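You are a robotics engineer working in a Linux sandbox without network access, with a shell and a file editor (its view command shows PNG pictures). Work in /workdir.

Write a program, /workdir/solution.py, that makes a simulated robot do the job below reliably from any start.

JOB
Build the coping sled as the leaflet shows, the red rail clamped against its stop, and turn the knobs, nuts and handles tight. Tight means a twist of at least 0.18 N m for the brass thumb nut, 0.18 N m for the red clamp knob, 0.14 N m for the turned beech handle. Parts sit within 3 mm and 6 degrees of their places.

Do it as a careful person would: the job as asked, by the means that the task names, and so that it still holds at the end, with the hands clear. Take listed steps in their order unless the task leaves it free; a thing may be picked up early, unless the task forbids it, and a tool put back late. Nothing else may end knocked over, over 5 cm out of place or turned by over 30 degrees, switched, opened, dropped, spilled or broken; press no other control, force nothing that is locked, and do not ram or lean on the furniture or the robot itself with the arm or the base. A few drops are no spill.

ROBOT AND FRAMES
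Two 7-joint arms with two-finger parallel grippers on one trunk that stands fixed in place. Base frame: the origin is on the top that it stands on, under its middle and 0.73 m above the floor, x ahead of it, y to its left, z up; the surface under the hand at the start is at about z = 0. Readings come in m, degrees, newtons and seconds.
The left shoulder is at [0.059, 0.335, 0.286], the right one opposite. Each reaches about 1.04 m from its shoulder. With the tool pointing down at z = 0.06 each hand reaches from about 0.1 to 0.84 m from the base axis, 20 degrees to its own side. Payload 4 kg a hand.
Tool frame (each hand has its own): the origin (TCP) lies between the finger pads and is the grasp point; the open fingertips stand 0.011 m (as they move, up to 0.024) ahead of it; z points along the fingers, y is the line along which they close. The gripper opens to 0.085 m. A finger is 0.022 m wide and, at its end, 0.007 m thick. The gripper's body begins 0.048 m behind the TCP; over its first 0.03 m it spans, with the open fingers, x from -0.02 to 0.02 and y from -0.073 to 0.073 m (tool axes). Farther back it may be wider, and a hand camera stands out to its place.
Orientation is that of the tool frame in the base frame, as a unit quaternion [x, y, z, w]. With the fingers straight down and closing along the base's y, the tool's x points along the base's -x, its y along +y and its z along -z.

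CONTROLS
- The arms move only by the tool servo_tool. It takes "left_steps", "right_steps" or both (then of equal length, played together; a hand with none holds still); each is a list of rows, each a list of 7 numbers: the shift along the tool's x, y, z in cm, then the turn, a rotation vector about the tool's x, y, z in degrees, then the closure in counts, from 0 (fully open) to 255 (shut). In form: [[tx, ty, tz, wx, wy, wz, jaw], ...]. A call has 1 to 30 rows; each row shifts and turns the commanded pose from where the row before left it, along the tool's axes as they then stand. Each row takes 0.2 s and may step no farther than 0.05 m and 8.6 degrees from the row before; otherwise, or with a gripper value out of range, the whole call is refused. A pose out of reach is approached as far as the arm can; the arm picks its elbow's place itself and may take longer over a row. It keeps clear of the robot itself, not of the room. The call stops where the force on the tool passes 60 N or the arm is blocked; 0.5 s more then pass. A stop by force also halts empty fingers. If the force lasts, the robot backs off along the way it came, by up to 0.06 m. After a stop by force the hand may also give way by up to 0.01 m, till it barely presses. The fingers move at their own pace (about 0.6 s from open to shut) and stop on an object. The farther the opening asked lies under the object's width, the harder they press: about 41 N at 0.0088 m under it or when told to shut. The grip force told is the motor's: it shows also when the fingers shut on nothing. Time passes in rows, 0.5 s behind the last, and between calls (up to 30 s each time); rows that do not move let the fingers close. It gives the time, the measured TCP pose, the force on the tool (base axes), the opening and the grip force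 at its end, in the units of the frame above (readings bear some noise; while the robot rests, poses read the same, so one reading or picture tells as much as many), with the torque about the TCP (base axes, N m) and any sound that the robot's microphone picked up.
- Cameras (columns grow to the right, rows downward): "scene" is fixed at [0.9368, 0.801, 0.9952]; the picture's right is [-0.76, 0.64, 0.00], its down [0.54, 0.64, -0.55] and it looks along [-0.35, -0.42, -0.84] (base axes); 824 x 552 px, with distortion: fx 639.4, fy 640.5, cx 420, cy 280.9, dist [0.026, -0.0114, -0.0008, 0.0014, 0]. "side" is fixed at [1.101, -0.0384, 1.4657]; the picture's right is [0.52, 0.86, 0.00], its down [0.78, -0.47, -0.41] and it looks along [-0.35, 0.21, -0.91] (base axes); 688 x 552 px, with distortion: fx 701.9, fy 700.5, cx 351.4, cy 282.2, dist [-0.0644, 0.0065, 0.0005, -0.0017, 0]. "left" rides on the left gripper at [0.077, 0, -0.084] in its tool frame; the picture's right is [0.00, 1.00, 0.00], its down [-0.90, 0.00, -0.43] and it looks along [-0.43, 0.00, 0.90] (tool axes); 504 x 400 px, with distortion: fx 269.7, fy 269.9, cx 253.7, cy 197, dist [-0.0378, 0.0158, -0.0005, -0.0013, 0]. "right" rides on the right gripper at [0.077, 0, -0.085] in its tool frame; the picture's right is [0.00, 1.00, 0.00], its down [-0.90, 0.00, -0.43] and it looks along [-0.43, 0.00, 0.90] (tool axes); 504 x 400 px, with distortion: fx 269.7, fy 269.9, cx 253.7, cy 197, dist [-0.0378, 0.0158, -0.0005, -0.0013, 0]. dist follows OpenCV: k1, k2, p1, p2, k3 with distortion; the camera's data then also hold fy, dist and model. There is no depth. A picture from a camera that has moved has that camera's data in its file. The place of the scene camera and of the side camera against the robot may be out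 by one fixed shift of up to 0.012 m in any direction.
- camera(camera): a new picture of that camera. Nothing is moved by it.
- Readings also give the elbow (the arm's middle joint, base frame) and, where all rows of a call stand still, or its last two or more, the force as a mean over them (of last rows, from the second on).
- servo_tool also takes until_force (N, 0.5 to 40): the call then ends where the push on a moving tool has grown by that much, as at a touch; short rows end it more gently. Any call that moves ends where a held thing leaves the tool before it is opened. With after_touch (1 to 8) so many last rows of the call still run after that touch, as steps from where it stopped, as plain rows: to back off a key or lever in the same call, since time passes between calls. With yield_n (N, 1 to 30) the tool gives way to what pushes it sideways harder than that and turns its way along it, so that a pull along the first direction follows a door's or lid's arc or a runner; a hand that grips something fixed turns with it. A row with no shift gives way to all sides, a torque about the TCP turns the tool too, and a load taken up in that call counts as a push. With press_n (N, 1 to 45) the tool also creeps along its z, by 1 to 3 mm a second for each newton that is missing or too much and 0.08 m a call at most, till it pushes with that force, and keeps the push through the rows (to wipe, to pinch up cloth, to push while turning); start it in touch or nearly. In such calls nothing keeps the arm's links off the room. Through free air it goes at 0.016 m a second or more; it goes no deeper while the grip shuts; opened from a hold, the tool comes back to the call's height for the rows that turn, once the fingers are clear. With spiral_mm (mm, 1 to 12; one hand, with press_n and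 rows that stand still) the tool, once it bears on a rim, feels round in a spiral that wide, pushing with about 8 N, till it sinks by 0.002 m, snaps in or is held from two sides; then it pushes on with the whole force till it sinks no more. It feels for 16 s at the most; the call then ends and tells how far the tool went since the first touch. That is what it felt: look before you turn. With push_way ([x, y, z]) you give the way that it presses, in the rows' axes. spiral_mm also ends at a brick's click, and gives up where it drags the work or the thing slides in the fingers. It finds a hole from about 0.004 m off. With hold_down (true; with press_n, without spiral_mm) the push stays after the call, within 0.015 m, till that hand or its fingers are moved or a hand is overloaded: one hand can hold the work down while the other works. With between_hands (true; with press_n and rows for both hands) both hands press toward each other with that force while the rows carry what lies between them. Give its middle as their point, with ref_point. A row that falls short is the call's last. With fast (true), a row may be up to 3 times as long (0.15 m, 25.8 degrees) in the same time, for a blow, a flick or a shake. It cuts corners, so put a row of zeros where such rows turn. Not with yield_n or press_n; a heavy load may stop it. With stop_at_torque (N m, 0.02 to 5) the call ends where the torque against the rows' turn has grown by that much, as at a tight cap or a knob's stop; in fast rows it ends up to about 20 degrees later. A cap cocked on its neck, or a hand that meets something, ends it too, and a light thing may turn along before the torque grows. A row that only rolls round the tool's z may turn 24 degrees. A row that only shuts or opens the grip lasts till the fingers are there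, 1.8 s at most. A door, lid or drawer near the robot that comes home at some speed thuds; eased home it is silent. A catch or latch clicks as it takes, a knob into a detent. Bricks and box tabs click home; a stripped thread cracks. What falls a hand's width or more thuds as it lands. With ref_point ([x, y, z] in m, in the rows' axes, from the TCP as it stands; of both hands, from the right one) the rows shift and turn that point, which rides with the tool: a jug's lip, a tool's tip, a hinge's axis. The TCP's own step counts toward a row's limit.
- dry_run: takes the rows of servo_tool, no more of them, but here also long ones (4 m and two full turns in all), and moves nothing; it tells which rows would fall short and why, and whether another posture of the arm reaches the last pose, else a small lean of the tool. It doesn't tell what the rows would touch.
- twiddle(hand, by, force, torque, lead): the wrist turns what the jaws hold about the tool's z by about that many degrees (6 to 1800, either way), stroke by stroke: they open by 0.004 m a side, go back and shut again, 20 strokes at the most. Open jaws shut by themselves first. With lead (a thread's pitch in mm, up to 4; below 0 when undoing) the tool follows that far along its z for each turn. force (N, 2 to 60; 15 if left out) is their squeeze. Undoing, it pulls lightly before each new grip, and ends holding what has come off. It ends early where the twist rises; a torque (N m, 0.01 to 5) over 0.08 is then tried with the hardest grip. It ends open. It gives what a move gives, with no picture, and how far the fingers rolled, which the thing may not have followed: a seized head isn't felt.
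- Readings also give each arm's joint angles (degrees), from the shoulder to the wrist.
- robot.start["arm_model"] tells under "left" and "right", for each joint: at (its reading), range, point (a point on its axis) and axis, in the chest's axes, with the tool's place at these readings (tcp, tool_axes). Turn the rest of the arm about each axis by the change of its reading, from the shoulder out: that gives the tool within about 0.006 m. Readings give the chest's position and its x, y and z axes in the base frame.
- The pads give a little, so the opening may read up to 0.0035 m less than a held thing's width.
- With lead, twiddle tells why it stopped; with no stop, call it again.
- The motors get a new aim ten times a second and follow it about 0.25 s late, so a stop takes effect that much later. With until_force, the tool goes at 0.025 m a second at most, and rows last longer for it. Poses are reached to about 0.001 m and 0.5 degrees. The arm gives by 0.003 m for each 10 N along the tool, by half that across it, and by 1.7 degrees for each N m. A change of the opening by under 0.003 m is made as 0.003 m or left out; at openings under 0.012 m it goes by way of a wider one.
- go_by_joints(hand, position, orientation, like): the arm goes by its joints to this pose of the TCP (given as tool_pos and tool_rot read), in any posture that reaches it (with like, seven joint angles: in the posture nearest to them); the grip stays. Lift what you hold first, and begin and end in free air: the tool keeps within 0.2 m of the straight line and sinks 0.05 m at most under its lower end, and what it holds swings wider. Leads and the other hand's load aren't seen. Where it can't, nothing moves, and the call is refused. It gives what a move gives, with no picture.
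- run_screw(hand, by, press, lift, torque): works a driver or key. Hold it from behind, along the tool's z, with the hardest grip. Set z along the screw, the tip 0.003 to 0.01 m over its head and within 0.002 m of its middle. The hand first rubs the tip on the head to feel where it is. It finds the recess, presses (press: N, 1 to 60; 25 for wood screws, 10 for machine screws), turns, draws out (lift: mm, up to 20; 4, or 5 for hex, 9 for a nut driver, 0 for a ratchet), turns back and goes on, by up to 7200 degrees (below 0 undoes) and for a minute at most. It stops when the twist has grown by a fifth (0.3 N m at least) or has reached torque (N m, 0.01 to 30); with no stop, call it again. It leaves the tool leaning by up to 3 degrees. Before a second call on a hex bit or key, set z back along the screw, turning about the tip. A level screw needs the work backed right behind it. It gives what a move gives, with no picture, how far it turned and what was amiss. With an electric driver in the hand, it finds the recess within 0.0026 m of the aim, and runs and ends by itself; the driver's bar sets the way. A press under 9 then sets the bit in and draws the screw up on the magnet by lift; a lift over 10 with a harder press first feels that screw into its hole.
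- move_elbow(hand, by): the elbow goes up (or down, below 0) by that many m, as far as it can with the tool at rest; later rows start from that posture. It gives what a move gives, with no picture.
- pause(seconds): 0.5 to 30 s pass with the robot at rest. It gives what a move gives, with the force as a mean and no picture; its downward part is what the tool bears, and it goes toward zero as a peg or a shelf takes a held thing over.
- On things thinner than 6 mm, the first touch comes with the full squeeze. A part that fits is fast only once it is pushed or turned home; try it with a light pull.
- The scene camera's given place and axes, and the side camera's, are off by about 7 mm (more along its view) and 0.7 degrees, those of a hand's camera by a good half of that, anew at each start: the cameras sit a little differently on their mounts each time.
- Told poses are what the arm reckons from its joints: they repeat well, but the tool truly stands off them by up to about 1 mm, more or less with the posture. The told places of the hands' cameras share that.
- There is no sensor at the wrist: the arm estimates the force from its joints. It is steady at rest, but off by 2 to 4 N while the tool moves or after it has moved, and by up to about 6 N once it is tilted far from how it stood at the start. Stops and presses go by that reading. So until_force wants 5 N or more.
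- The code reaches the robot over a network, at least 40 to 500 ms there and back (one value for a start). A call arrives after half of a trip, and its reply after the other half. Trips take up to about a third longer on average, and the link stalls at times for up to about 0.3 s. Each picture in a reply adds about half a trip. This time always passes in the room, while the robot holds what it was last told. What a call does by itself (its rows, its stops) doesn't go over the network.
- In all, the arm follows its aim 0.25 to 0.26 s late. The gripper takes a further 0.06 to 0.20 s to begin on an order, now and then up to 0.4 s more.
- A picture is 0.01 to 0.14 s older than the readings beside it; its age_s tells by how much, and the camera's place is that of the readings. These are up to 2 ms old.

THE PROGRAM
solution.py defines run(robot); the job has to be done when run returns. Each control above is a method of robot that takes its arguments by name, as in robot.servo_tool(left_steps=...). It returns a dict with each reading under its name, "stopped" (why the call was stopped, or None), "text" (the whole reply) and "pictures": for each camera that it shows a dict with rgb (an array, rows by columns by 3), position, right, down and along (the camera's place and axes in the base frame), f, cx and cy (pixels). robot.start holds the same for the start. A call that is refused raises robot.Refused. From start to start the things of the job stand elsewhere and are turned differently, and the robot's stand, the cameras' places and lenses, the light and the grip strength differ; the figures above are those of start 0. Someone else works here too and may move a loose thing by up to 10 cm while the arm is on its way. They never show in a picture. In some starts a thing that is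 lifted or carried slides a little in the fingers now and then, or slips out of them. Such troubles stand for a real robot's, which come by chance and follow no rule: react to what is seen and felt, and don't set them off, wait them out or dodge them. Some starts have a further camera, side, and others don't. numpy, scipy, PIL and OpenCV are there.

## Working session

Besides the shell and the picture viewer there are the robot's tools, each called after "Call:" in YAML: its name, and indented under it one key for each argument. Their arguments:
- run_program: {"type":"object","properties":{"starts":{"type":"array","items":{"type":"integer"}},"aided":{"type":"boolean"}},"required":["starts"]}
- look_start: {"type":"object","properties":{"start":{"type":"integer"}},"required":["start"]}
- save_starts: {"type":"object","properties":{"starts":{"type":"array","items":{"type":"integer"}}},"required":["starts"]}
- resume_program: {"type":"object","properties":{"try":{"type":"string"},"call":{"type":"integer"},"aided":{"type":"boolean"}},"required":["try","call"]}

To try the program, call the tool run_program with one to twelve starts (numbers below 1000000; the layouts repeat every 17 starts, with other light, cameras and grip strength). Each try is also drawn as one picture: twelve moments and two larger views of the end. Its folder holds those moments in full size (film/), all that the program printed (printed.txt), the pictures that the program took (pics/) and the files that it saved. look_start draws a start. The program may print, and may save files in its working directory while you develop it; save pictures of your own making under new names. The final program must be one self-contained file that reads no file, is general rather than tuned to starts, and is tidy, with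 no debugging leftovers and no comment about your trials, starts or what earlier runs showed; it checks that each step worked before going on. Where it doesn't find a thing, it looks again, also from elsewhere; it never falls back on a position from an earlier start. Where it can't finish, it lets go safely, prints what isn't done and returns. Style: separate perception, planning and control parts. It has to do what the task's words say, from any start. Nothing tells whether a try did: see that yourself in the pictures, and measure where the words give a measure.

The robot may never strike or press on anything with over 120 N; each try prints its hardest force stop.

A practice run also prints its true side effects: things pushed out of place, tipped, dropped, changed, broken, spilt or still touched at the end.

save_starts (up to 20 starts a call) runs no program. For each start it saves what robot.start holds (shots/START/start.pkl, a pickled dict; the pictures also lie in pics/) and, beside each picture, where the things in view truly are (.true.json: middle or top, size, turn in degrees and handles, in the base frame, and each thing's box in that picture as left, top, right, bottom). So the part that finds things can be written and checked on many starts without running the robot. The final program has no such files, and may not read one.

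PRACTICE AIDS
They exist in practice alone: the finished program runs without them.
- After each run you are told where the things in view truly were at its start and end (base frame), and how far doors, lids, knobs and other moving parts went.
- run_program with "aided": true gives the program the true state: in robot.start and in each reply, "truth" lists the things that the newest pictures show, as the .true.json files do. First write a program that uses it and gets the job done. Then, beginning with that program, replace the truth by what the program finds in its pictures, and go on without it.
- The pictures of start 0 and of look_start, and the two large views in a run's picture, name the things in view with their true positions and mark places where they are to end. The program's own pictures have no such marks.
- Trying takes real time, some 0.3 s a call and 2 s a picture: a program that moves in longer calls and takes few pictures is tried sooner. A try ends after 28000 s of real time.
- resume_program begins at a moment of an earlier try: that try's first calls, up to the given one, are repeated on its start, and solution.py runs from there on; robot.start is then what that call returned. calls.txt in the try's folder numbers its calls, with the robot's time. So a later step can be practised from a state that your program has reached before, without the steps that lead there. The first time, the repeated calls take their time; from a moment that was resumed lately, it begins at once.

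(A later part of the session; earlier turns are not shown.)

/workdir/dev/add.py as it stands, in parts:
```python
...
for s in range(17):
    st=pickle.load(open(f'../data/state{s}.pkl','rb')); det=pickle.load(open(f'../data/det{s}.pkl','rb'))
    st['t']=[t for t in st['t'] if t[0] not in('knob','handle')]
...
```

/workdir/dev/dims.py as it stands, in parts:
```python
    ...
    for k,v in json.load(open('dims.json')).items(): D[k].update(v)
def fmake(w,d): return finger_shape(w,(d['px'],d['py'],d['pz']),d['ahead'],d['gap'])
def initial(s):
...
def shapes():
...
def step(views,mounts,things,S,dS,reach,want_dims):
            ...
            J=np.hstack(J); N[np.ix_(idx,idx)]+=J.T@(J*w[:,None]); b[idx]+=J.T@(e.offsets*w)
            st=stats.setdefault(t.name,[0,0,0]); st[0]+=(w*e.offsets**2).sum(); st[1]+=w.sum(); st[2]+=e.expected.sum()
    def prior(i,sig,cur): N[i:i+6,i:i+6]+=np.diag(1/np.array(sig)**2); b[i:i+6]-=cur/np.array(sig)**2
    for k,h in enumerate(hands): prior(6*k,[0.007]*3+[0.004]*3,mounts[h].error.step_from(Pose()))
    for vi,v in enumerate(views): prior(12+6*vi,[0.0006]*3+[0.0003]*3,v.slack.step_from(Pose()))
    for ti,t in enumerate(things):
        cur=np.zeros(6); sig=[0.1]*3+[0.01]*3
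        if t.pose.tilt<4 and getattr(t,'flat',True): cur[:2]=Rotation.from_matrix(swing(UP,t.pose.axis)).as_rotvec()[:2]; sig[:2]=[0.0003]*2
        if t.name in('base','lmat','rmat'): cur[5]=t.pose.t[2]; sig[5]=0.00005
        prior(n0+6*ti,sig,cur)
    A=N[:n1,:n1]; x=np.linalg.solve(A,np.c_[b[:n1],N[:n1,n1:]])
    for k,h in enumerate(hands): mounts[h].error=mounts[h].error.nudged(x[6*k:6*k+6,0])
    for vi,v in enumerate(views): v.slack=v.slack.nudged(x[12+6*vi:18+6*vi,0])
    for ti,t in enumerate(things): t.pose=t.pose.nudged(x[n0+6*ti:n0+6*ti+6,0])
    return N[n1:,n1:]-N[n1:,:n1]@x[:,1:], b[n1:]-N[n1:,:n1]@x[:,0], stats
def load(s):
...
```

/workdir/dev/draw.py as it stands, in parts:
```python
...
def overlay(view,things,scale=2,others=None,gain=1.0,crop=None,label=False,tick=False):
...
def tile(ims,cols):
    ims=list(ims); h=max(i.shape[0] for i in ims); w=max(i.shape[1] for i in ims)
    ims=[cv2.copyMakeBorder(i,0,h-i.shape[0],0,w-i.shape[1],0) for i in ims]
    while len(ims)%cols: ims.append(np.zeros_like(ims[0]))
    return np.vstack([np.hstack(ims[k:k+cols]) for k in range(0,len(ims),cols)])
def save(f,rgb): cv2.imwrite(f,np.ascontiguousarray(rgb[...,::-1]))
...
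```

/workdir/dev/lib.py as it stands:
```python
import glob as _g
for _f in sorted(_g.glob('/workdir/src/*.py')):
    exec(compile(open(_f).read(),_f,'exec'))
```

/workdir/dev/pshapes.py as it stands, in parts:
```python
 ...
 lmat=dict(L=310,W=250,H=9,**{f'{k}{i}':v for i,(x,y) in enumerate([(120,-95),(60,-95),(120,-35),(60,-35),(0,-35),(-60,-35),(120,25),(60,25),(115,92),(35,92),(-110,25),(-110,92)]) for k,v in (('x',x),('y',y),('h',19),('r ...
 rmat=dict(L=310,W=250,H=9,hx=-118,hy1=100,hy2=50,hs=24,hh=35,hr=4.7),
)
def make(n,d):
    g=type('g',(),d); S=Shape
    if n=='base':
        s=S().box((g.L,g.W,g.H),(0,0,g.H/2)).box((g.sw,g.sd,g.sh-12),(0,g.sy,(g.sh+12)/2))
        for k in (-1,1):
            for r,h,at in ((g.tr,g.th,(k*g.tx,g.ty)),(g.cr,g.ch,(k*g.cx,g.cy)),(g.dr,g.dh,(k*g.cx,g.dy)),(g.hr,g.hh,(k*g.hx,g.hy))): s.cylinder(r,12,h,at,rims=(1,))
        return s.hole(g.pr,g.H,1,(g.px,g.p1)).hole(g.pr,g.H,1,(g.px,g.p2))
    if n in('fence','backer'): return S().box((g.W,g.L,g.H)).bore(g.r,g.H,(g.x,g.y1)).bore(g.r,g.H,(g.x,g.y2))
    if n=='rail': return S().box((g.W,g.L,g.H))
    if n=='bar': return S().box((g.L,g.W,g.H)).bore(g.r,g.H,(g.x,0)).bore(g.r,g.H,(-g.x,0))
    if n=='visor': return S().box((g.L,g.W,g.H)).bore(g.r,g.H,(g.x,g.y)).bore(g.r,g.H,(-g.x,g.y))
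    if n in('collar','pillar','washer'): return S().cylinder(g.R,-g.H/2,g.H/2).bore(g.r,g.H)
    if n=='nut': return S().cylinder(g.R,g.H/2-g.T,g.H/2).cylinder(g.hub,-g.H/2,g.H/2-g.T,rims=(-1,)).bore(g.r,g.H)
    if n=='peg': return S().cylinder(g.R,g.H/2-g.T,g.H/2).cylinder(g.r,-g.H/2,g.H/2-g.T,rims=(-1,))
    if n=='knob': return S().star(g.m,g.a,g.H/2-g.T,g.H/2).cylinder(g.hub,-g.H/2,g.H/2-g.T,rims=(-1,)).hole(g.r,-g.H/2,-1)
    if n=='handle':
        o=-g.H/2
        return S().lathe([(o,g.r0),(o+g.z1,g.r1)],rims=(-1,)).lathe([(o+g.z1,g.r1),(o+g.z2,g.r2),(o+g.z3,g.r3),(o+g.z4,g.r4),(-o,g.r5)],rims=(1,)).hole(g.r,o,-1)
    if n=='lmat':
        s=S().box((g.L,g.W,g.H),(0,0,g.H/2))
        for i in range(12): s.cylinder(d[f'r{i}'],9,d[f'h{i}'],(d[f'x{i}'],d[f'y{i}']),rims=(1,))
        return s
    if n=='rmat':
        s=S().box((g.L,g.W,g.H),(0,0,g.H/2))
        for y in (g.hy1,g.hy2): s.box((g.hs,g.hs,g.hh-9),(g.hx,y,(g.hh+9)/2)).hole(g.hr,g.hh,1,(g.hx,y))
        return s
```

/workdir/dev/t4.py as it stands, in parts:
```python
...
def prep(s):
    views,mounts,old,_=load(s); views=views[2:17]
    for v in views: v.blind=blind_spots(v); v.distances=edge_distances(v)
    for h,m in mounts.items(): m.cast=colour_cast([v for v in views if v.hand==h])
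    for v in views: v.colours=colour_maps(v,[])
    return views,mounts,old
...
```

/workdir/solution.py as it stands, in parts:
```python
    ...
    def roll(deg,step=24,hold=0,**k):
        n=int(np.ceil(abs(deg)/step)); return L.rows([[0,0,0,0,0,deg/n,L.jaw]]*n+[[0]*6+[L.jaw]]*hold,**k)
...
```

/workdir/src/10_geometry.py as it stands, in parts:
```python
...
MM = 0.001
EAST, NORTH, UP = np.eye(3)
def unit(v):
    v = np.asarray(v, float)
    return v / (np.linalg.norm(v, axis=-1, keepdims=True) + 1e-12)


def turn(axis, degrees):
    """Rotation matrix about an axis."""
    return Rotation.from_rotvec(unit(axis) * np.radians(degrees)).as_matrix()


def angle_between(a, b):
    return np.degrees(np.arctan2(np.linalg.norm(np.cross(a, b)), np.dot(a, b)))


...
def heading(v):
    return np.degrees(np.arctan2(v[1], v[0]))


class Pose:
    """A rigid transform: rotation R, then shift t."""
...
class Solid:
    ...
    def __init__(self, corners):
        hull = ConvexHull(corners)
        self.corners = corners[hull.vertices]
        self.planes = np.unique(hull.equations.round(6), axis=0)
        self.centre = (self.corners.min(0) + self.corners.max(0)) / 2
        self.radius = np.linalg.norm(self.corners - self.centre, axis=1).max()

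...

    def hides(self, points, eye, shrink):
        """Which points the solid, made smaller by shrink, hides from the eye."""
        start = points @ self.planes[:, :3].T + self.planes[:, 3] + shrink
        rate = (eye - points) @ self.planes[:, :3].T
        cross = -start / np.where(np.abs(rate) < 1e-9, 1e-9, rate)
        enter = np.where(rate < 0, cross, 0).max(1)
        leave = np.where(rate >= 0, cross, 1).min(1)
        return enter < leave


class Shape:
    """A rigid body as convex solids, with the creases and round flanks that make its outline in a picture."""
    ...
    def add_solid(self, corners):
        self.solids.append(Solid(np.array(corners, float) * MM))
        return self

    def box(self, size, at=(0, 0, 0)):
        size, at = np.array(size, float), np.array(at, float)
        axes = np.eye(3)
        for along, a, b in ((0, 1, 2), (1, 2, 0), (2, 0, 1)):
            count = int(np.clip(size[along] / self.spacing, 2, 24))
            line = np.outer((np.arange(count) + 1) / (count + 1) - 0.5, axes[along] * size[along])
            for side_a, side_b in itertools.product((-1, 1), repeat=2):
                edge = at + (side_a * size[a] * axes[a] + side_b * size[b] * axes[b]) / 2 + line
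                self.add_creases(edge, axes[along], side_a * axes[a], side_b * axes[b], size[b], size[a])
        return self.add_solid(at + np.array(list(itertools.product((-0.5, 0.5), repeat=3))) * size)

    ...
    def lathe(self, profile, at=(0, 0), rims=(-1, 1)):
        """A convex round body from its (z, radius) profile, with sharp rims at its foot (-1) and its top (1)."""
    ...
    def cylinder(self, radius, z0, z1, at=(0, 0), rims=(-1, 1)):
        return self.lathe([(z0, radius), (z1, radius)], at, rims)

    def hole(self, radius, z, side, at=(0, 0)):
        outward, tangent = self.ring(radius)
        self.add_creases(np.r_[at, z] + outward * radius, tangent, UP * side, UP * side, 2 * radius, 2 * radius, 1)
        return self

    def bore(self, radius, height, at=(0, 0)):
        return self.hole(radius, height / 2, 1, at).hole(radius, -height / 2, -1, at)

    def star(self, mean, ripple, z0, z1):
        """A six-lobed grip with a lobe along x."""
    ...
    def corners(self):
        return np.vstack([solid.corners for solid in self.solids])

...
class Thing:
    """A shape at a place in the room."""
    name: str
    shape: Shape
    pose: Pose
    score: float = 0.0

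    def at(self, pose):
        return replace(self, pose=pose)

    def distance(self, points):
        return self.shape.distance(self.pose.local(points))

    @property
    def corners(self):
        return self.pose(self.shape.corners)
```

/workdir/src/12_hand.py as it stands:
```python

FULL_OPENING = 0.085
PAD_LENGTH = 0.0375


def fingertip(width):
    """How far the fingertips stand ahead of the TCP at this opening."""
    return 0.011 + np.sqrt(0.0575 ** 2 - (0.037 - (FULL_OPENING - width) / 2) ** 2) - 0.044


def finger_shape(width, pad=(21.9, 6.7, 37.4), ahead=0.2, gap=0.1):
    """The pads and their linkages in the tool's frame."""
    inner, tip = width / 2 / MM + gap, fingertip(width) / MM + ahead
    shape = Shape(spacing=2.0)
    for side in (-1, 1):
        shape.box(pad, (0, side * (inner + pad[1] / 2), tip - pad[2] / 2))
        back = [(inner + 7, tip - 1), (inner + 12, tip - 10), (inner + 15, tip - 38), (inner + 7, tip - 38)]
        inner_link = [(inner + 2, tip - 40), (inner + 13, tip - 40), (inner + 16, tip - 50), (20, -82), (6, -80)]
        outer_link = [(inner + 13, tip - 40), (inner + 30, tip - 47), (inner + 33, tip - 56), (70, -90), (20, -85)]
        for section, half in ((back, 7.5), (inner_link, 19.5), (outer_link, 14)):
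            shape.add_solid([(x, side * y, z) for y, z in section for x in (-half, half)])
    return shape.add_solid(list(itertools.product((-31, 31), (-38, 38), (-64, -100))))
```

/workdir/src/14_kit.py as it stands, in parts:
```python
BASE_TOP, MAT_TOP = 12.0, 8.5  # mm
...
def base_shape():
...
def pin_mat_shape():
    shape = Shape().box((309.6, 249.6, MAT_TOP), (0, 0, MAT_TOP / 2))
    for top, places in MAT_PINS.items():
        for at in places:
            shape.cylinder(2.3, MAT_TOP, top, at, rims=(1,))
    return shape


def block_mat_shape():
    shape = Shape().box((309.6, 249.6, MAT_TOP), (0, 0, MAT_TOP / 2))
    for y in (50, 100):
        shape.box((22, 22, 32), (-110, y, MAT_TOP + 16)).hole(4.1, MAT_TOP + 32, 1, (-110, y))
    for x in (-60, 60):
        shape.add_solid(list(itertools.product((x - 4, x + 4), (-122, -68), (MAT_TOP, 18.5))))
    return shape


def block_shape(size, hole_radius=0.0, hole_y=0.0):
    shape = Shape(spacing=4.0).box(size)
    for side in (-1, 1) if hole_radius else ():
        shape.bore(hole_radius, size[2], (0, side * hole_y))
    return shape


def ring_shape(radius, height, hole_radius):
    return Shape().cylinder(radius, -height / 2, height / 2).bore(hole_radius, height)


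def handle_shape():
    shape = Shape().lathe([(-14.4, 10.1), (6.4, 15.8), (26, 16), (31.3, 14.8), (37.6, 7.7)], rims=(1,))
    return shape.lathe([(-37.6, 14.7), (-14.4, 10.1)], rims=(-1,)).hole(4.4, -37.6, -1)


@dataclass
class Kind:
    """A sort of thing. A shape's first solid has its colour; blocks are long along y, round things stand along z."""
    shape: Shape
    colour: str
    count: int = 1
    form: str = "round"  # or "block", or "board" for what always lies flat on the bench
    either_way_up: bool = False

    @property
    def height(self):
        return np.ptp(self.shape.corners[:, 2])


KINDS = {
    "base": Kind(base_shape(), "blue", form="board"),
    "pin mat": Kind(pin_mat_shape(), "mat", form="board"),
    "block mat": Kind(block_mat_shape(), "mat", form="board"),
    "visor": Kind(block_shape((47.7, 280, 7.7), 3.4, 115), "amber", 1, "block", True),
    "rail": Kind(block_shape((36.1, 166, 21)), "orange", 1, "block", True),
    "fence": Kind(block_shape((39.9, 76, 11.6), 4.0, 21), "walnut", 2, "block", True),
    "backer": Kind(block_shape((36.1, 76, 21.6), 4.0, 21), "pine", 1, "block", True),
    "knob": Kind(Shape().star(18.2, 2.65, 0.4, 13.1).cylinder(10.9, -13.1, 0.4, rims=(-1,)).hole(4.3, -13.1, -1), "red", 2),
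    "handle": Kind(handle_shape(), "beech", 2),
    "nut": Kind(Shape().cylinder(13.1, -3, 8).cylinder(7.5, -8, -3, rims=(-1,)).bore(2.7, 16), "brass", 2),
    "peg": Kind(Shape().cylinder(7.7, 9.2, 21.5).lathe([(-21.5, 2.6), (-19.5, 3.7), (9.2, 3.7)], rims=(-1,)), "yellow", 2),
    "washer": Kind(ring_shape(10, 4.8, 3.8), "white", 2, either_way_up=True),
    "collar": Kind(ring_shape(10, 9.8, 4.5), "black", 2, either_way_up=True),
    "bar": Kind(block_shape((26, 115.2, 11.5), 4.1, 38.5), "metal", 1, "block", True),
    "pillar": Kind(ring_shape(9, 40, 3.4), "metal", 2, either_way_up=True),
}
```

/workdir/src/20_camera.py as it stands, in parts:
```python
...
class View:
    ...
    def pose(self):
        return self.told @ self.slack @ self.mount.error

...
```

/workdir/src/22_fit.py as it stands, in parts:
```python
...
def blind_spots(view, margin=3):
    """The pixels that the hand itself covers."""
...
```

View /tmp/a.png

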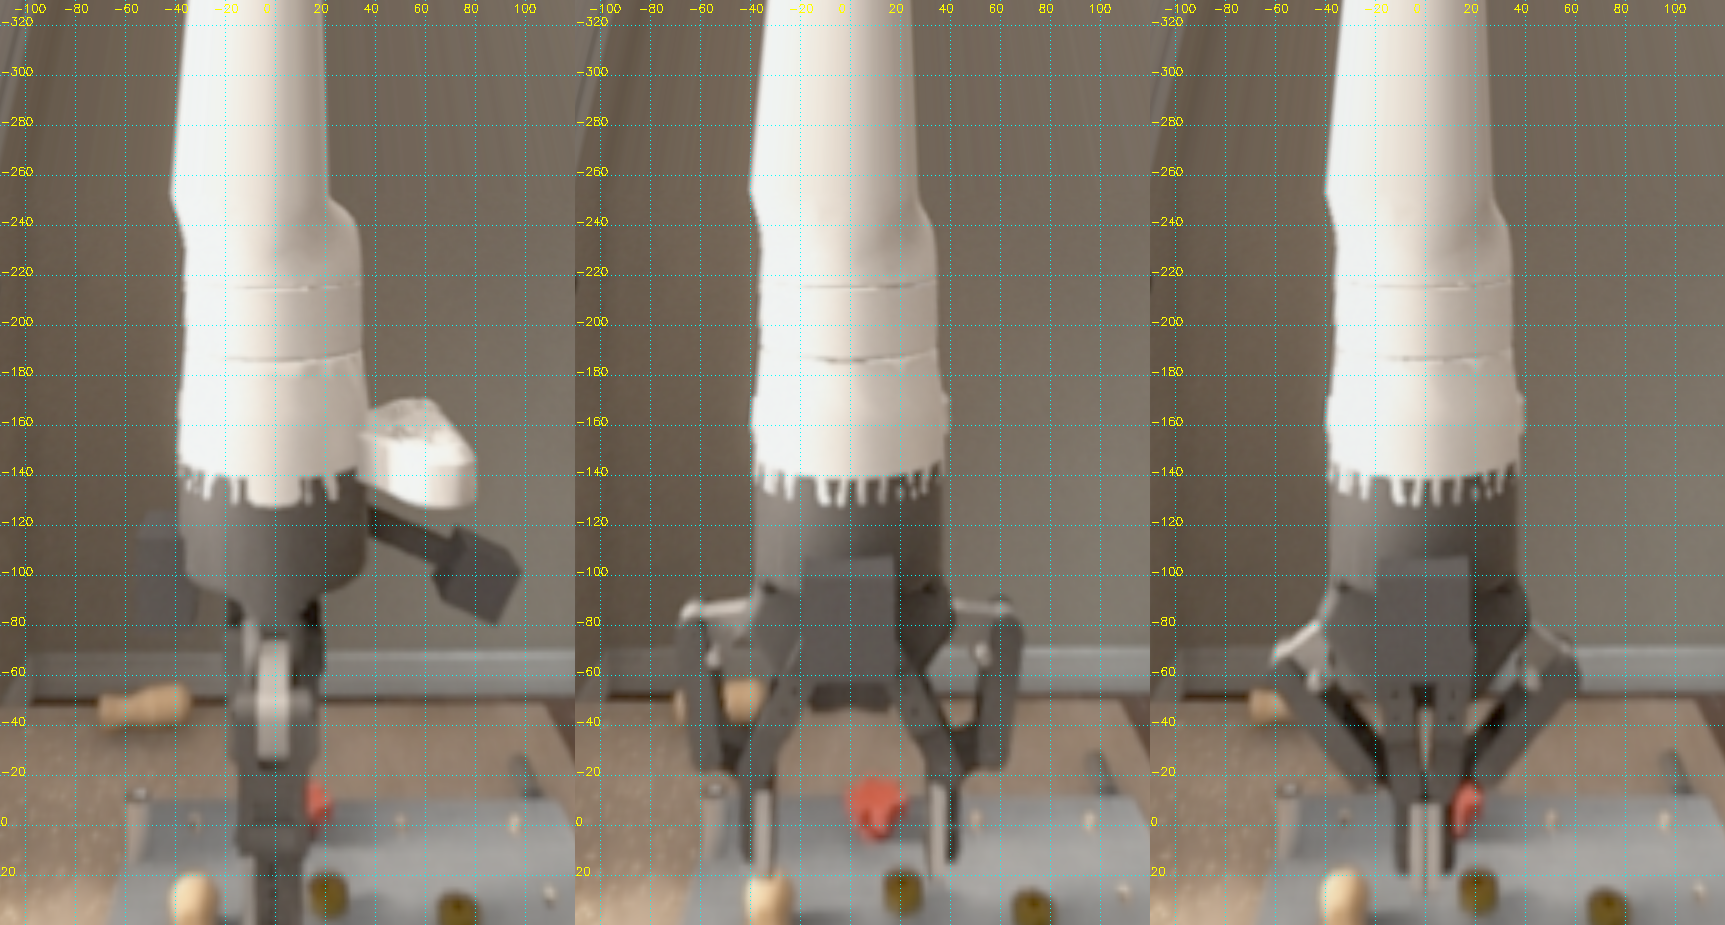

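```bash
cd /workdir
cd dev && export OMP_NUM_THREADS=1 OPENBLAS_NUM_THREADS=1 && cat > t7.py <<'E'
from t4 import *
ims=[]
for s,k,col in ((2,9,'white'),(10,9,'white'),(7,8,'red'),(3,2,'mat'),(13,9,'metal')):
    views,mounts,old=prep(s); v=views[k]; print(s,{h:m.cast.round(2) for h,m in mounts.items()})
    ims+=[v.rgb,cv2.cvtColor(v.colours[col],cv2.COLOR_GRAY2RGB),views[k+1].rgb]
save('/tmp/a.png',cv2.resize(tile(ims,3),None,fx=0.85,fy=0.85,interpolation=cv2.INTER_AREA))
E
python3 t7.py
```

```text
2 {'left': array([0.04, 0.06]), 'right': array([0.04, 0.05])}
10 {'left': array([0.05, 0.03]), 'right': array([0.09, 0.08])}
7 {'left': array([-0.02, -0.06]), 'right': array([-0.04, -0.09])}
3 {'left': array([0.07, 0.11]), 'right': array([-0.09, -0.05])}
13 {'left': array([-0.01, -0.  ]), 'right': array([-0.  , -0.02])}
```

View /tmp/a.png

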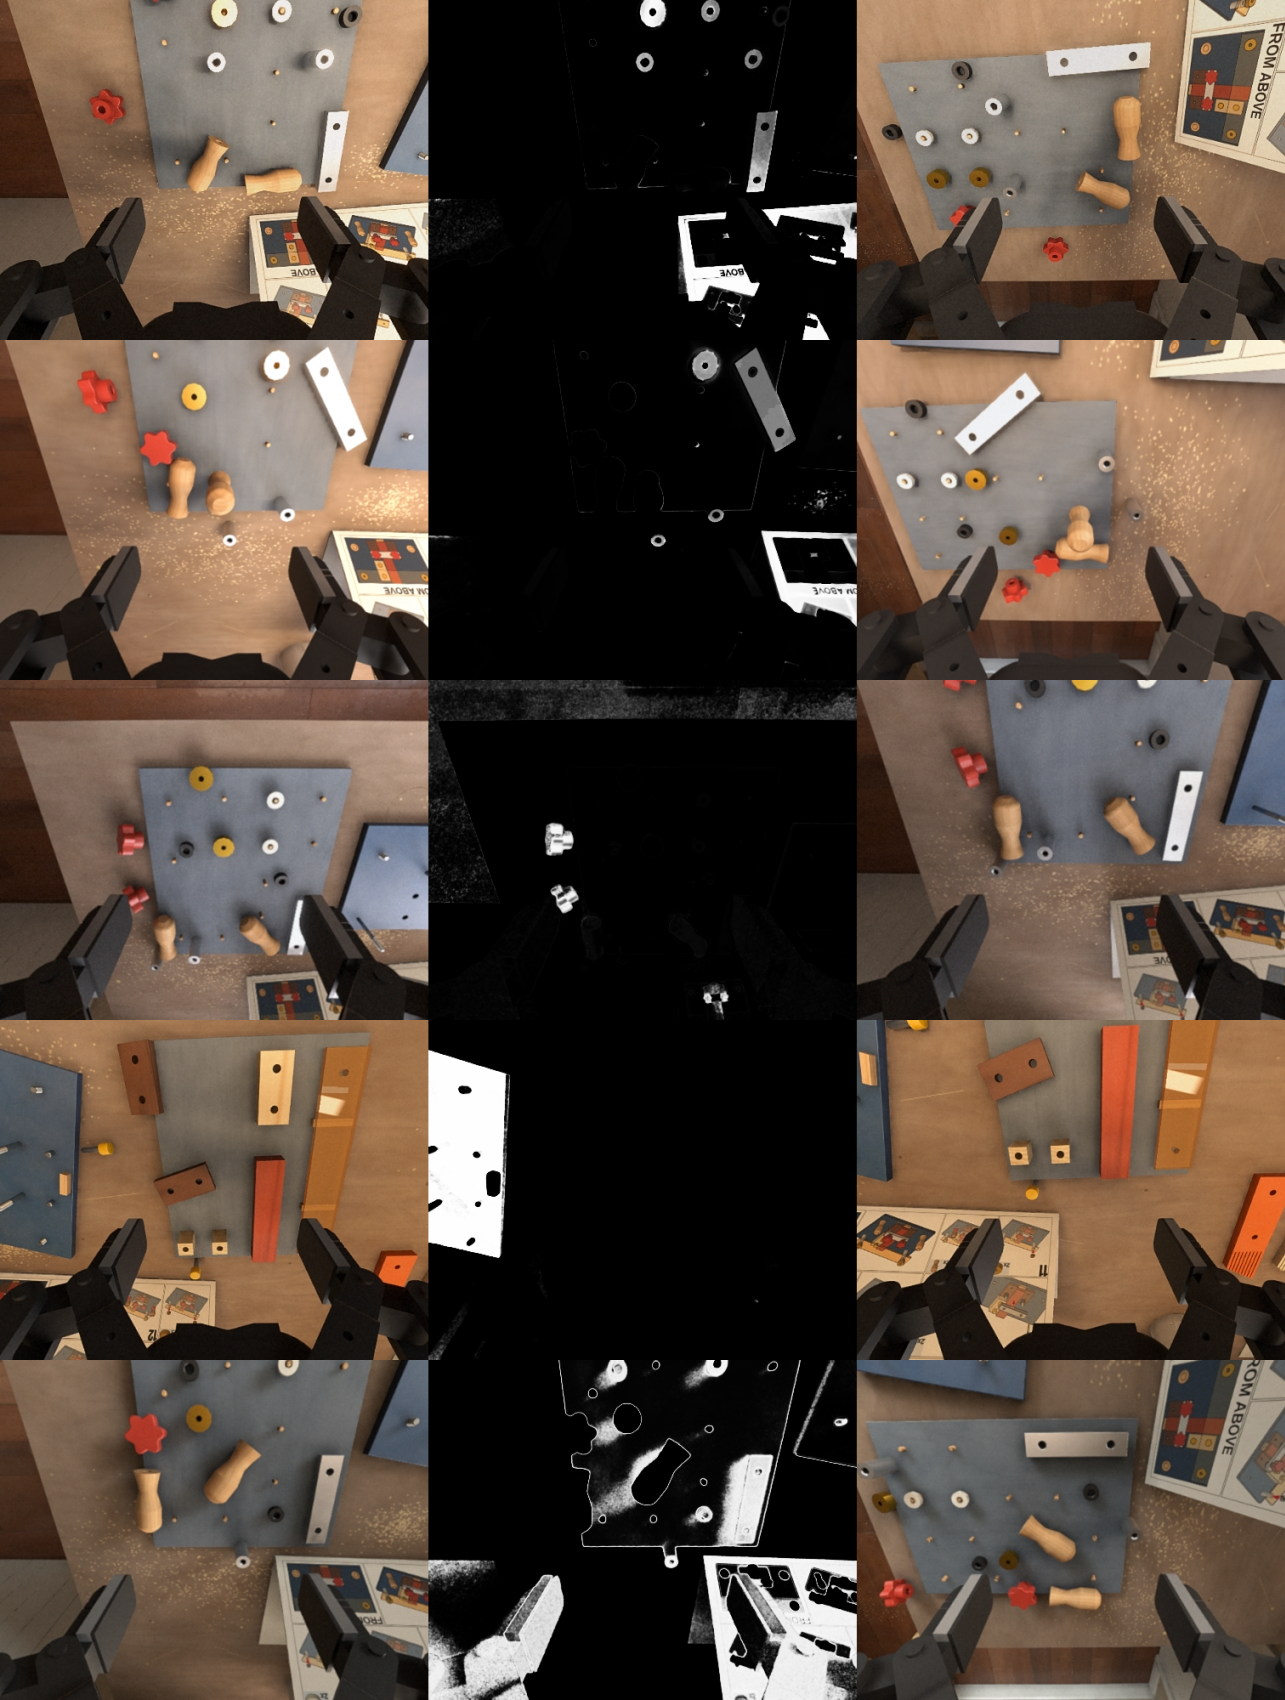

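```bash
cd /workdir/dev && export OMP_NUM_THREADS=1 OPENBLAS_NUM_THREADS=1 && python3 - <<'E'
from draw import *
ims=[]
for s in (0,2,7,10,13,3):
    st=pickle.load(open(f'/workdir/shots/{s}/start.pkl','rb')); im=np.asarray(st['pictures']['scene']['rgb']); ims.append(im[:400,250:750])
    print(s,np.round(st['pictures']['scene']['position'],2),list(st['pictures']))
save('/tmp/a.png',tile(ims,3))
E
```

```text
0 [0.94 0.8  1.  ] ['scene', 'right', 'left', 'side']
2 [0.77 0.73 0.93] ['scene', 'right', 'left', 'side']
7 [0.72 0.82 0.91] ['scene', 'right', 'left', 'side']
10 [1.39 0.92 0.91] ['scene', 'right', 'left', 'side']
13 [1.19 0.85 1.18] ['scene', 'right', 'left', 'side']
3 [1.12 0.75 0.86] ['scene', 'right', 'left', 'side']
```

View /tmp/a.png

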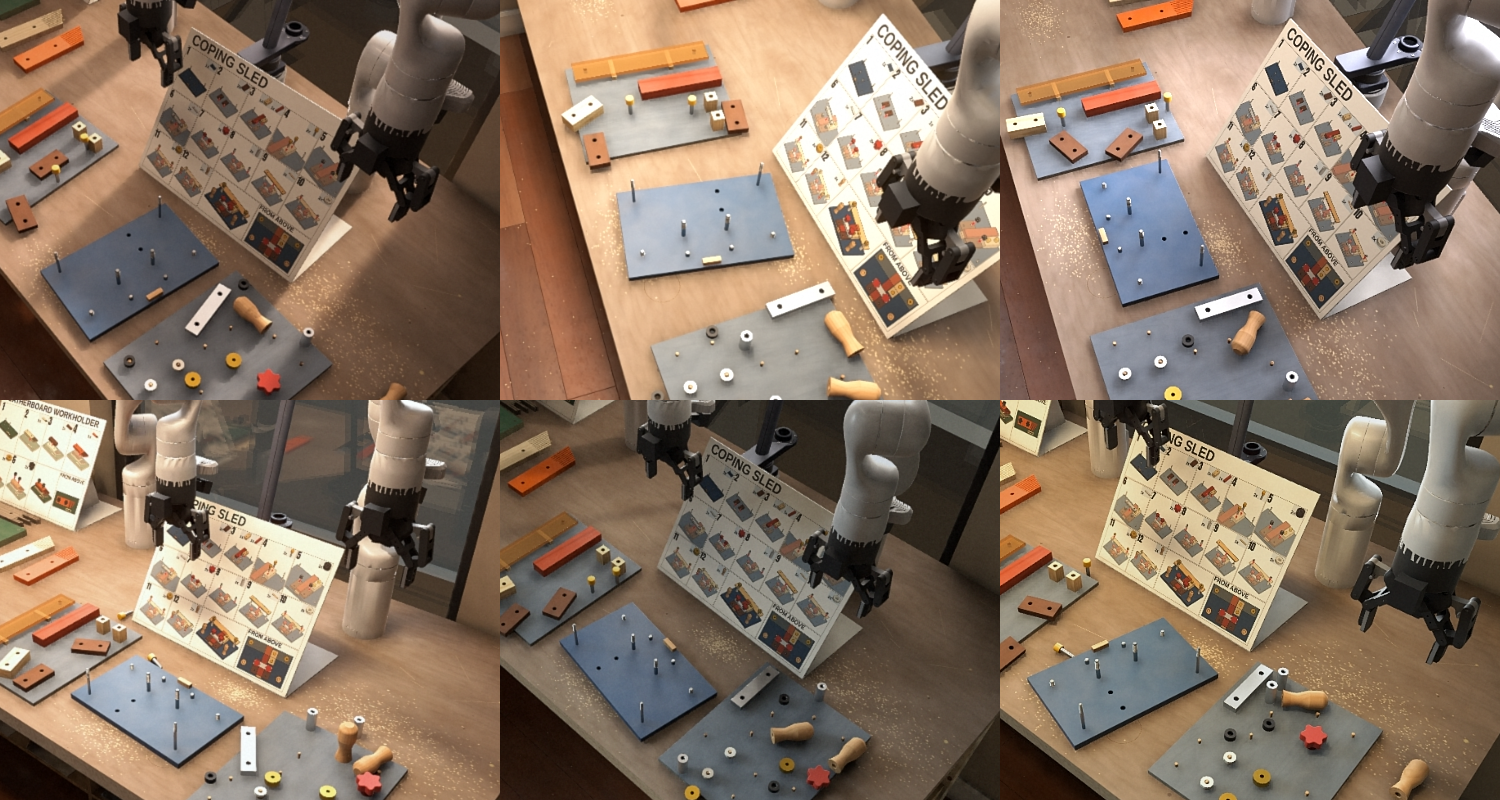

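```bash
cd /workdir/dev && export OMP_NUM_THREADS=1 OPENBLAS_NUM_THREADS=1 && cat > t8.py <<'E'
from dims import *
def ray(p,uv):
    K=np.array([[p['f'],0,p['cx']],[0,p['fy'],p['cy']],[0,0,1]]); x,y=cv2.undistortPoints(np.array([[uv]],float),K,np.array(p['dist'],float))[0,0]
    return np.array(p['position']),np.array(p['right'])*x+np.array(p['down'])*y+np.array(p['along'])
for s,bl,br,tr in ((3,(345,155),(503,252),(571,94)),(10,(385,214),(538,297),(602,160))):
    p=pickle.load(open(f'/workdir/shots/{s}/start.pkl','rb'))['pictures']['scene']
    a,b=[o-d*o[2]/d[2] for o,d in (ray(p,bl),ray(p,br))]; u=unit(b-a); o,d=ray(p,tr); c=o+d*((b-o)@u)/(d@u)
    print(s,a.round(3),b.round(3),c.round(3),np.linalg.norm(b-a),np.linalg.norm(c-b),angle_between(c-b,UP))
E
python3 t8.py
```

```text
3 [ 0.323 -0.13   0.   ] [ 0.349  0.314 -0.   ] [0.207 0.323 0.272] 0.44553569555650635 0.30752211030215215 27.616760240532827
10 [ 0.332 -0.075  0.   ] [0.364 0.361 0.   ] [0.204 0.373 0.239] 0.4367210246849576 0.2882518714670721 33.814653969507035
```

```bash
cd /workdir && cp -r src /tmp/src_old && python3 - <<'E'
p='src/10_geometry.py'; s=open(p).read()
s=s.replace('''        self.corners = corners[hull.vertices]
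''','''        self.corners, self.triangles = corners[hull.vertices], corners[hull.simplices]
''')
s=s.replace('''    def hides(self, points, eye, shrink):''','''    def surface(self, spacing):
        """Points spread over the solid's surface, its corners and edges before all others."""
        edges, faces = [self.corners], []
        for triangle in self.triangles:
            count = int(np.linalg.norm(triangle - np.roll(triangle, 1, 0), axis=1).max() / spacing * 2) + 1
            a, b = np.triu_indices(count + 1)
            shares = np.c_[a, b - a, count - b] / count
            edges.append(shares[shares.min(1) == 0] @ triangle)
            faces.append(shares @ triangle)
        points = np.vstack(edges + faces)
        first = np.unique((points / spacing).round(), axis=0, return_index=True)[1]
        return points[np.union1d(first, np.arange(len(self.corners)))]

    def hides(self, points, eye, shrink):''')
s=s.replace('''    def box(self, size, at=(0, 0, 0)):
        size, at = np.array(size, float), np.array(at, float)
        axes = np.eye(3)
''','''    def box(self, size, at=(0, 0, 0), axes=np.eye(3)):
        size, at = np.array(size, float), np.array(at, float)
''')
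s=s.replace("np.array(list(itertools.product((-0.5, 0.5), repeat=3))) * size)","np.array(list(itertools.product((-0.5, 0.5), repeat=3))) * size @ axes)")
s=s.replace('''    def box(self, size''','''    def add_block(self, xs, ys, zs):
        return self.add_solid(list(itertools.product(xs, ys, zs)))

    def box(self, size''')
s=s.replace('''    @property
    def axis(self):''','''    def turned(self, axis, degrees):
        """Turned about one of its own axes."""
        return Pose(self.R @ turn(axis, degrees), self.t)

    @property
    def axis(self):''')
s=s.replace('''    score: float = 0.0

    def at(self, pose):
        return replace(self, pose=pose)
''','''    score: float = 0.0  # how well it fitted the pictures
    on_base: Pose = None  # its pose in the frame of the sled's base, once it is built in

    def at(self, pose):
        return replace(self, pose=pose)

    @property
    def kind(self):
        return KINDS[self.name]
''')
s+='''

class Relief:
    """The height of the highest thing over each square millimetre of the bench."""
    CORNER, CELLS = np.array([0.1, -0.6]), np.array([750, 1500])

    def __init__(self, things, plates_only=False):
        self.maps = {0: np.zeros(self.CELLS, np.float32)}
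        for thing in things:
            for solid in thing.shape.solids[:1 if plates_only else None]:
                self.paint(solid, thing.pose)

    def cells(self, points):
        return np.rint((points[..., :2] - self.CORNER) / MM).astype(np.int32).clip(0, self.CELLS - 1)

    def paint(self, solid, pose):
        cells = self.cells(pose(solid.corners))
        low, high = cells.min(0), cells.max(0) + 1
        xs, ys = (self.CORNER[k] + np.arange(low[k], high[k]) * MM for k in (0, 1))
        top, bottom = np.full((len(xs), len(ys)), 1.0), np.full((len(xs), len(ys)), -1.0)
        for (a, b, c), offset in zip(solid.planes[:, :3] @ pose.R.T, solid.planes[:, 3]):
            level = (np.dot((a, b, c), pose.t) - offset - a * xs[:, None] - b * ys) / np.copysign(max(abs(c), 1e-6), c)
            if np.signbit(c):
                bottom = np.maximum(bottom, level)
            else:
                top = np.minimum(top, level)
        patch = self.maps[0][low[0]:high[0], low[1]:high[1]]
        patch[:] = np.where(top >= bottom, np.maximum(patch, top), patch)

    def height(self, points, margin=0):
        """The greatest height within so many millimetres of each point."""
        if margin not in self.maps:
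            form = cv2.MORPH_ELLIPSE if margin < 10 else cv2.MORPH_RECT
            self.maps[margin] = cv2.dilate(self.maps[0], cv2.getStructuringElement(form, (2 * margin + 1,) * 2))
        cells = self.cells(points)
        return self.maps[margin][cells[..., 0], cells[..., 1]]

    def lift(self, points, margin, gap):
        """How far a set of points (the last axis but one) has to rise to keep the margin aside and the gap below."""
        return (self.height(points, margin) - points[..., 2]).max(-1) + gap

    def ball_height(self, points, radius):
        """How high the middle of a ball of this radius (cm) rests at each point."""
        if ("ball", radius) not in self.maps:
            coarse = self.maps[0].reshape(self.CELLS[0] // 10, 10, -1, 10).max((1, 3))
            squared = radius ** 2 - (np.mgrid[-radius:radius + 1, -radius:radius + 1] ** 2).sum(0)
            self.maps["ball", radius] = ndimage.grey_dilation(coarse, footprint=squared >= 0,
                                                              structure=0.01 * np.sqrt(squared.clip(0)))
        cells = self.cells(points) // 10
        return self.maps["ball", radius][cells[..., 0], cells[..., 1]]
'''
open(p,'w').write(s)

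open('src/12_hand.py','w').write('''

FULL_OPENING = 0.0851
PAD = np.array([0.0219, 0.0067, 0.0374])  # a finger pad's size along the tool's x, y and z


def fingertip(width):
    """How far the fingertips stand ahead of the TCP at this opening."""
    return 0.0111 + np.sqrt(0.0575 ** 2 - (0.037 - (FULL_OPENING - width) / 2) ** 2) - 0.044


def finger_shape(width):
    """In the tool's frame: the two pads, their backs, the inner and the outer links, and the palm."""
    inner, tip, pad = width / 2 / MM, fingertip(width) / MM, PAD / MM
    shape = Shape(spacing=2.0)
    for side in (-1, 1):
        shape.box(pad, (0, side * (inner + pad[1] / 2), tip - pad[2] / 2))
    back = [(inner + 7, tip - 1), (inner + 12, tip - 10), (inner + 15, tip - 38), (inner + 7, tip - 38)]
    inner_link = [(inner + 2, tip - 40), (inner + 13, tip - 40), (inner + 16, tip - 50), (20, -82), (6, -80)]
    outer_link = [(inner + 13, tip - 40), (inner + 30, tip - 47), (inner + 33, tip - 56), (62, -68), (70, -90),
                  (20, -85)]
    for section, half in ((back, 7.5), (inner_link, 19.5), (outer_link, 14)):
        for side in (-1, 1):
            shape.add_solid([(x, side * y, z) for y, z in section for x in (-half, half)])
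    return shape.add_block((-31, 31), (-38, 38), (-64, -100))


def wrist_shape():
    """In the tool's frame: the hand behind its fingers, with both cameras' housings."""
    shape = Shape().cylinder(40, -250, -92).add_block((-20, 20), (-20, 20), (-47, -70))
    shape.add_block((-55, -30), (-19, 19), (-78, -124)).add_block((36, 75), (-47, 47), (-134, -172))
    return shape.add_block((60, 97), (-24, 24), (-78, -122)).add_block((36, 62), (-15, 15), (-102, -126))
''')

p='src/14_kit.py'; s=open(p).read()
s=s.replace("shape.add_solid(list(itertools.product((x - 4, x + 4), (-122, -68), (MAT_TOP, 18.5))))","shape.add_block((x - 5, x + 5), (-122, -68), (MAT_TOP, 18.5))")
s=s.replace('''def block_shape(''','''def leaflet_shape(width=440, length=305, lean=28):
    """A card that leans back, with its face toward x."""
    return Shape().box((3, width, length), (0, 0, length / 2 * np.cos(np.radians(lean))), turn(NORTH, -lean).T)


def block_shape(''')
i=s.index('@dataclass\nclass Kind')
s=s[:i]+'''@dataclass
class Kind:
    """A sort of thing. A shape's first solid has its colour; blocks are long along y, round things stand along z."""
    shape: Shape
    colour: str
    form: str  # "round", "block", or "board" for what stands level on the bench and isn't picked up
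    count: int = 1
    either_way_up: bool = False
    clear_score: float = 0.62  # a find that scores this much needs no second opinion

    @property
    def height(self):
        return np.ptp(self.shape.corners[:, 2])


KINDS = {
    "base": Kind(base_shape(), "blue", "board", clear_score=0.5),
    "pin mat": Kind(pin_mat_shape(), "mat", "board", clear_score=0.5),
    "block mat": Kind(block_mat_shape(), "mat", "board", clear_score=0.5),
    "leaflet": Kind(leaflet_shape(), "paper", "board", clear_score=0.45),
    "visor": Kind(block_shape((47.7, 280, 7.7), 3.4, 115), "amber", "block", 1, True),
    "rail": Kind(block_shape((36.1, 166, 21.4)), "orange", "block", 1, True),
    "fence": Kind(block_shape((39.9, 76, 11.6), 4.0, 21), "walnut", "block", 2, True),
    "backer": Kind(block_shape((36.1, 76, 21.6), 4.0, 21), "pine", "block", 1, True),
    "bar": Kind(block_shape((26, 115.2, 11.5), 4.1, 38.5), "metal", "block", 1, True),
    "knob": Kind(knob_shape(), "red", "round", 2, clear_score=0.52),
    "handle": Kind(handle_shape(), "beech", "round", 2, clear_score=0.55),
    "nut": Kind(nut_shape(), "brass", "round", 2),
    "peg": Kind(peg_shape(), "yellow", "round", 2, clear_score=0.55),
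    "collar": Kind(ring_shape(10, 9.8, 4.5), "black", "round", 2, True),
    "washer": Kind(ring_shape(10, 4.8, 3.8), "white", "round", 2, True),
    "pillar": Kind(ring_shape(9, 40, 3.4), "metal", "round", 2, True, 0.55),
}
'''
s=s.replace('''def handle_shape():''','''def knob_shape():
    return Shape().star(18.2, 2.65, 0.4, 13.1).cylinder(10.9, -13.1, 0.4, rims=(-1,)).hole(4.3, -13.1, -1)


def nut_shape():
    return Shape().cylinder(13.1, -3, 8).cylinder(7.5, -8, -3, rims=(-1,)).bore(2.7, 16)


def peg_shape():
    return Shape().cylinder(7.7, 9.2, 21.5).lathe([(-21.5, 2.6), (-19.5, 3.7), (9.2, 3.7)], rims=(-1,))


def handle_shape():''')
open(p,'w').write(s)
E
cd dev && export OMP_NUM_THREADS=1 OPENBLAS_NUM_THREADS=1 && python3 - <<'E'
p='pshapes.py'; s=open(p).read()
s=s.replace(" rmat=dict("," leaf=dict(W=440,L=305,a=280),\n rmat=dict(")
s=s.replace("    if n=='rmat':","    if n=='leaf':\n        a=g.a/10; return S().box((3,g.W,g.L),(-g.L/2*np.sin(np.radians(a)),0,g.L/2*np.cos(np.radians(a))),turn(NORTH,-a).T)\n    if n=='rmat':")
open(p,'w').write(s)
p='dims.py'; s=open(p).read()
s=s.replace("finger_shape(w,(d['px'],d['py'],d['pz']),d['ahead'],d['gap'])","finger_shape(w)").replace("in('base','lmat','rmat')","in('base','lmat','rmat','leaf')")
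open(p,'w').write(s)
import pickle,numpy as np
from lib import *
for s,a,b in ((3,(0.323,-0.13),(0.349,0.314)),(10,(0.332,-0.075),(0.364,0.361))):
    st=pickle.load(open(f'../data/state{s}.pkl','rb')); a,b=np.array(a),np.array(b)
    st['t']=[t for t in st['t'] if t[0]!='leaf']+[('leaf',turn(UP,heading(b-a)-90),np.r_[(a+b)/2,0])]
    pickle.dump(st,open(f'../data/state{s}.pkl','wb'))
from dims import *
S,dS=shapes(); ims=[]
for s in (3,10):
    views,mounts,things,_=load(s); t=things[-1]; t.shape=S['leaf']
    for v in views: v.blind=blind_spots(v)
    t=fit(t,views[2:17],[],on_bench,(14,10,8,5,3))
    st=pickle.load(open(f'../data/state{s}.pkl','rb')); st['t'][-1]=('leaf',t.pose.R,t.pose.t); pickle.dump(st,open(f'../data/state{s}.pkl','wb')); print(t.pose.t)
    ims+=[overlay(views[k],[t],1) for k in (2,5,6,11,12,14,15,16)]
save('/tmp/a.png',tile(ims,4))
E
```

```text
[3.41755607e-01 9.33195527e-02 2.78283910e-07]
[3.51932798e-01 1.37324948e-01 1.41657872e-07]
```

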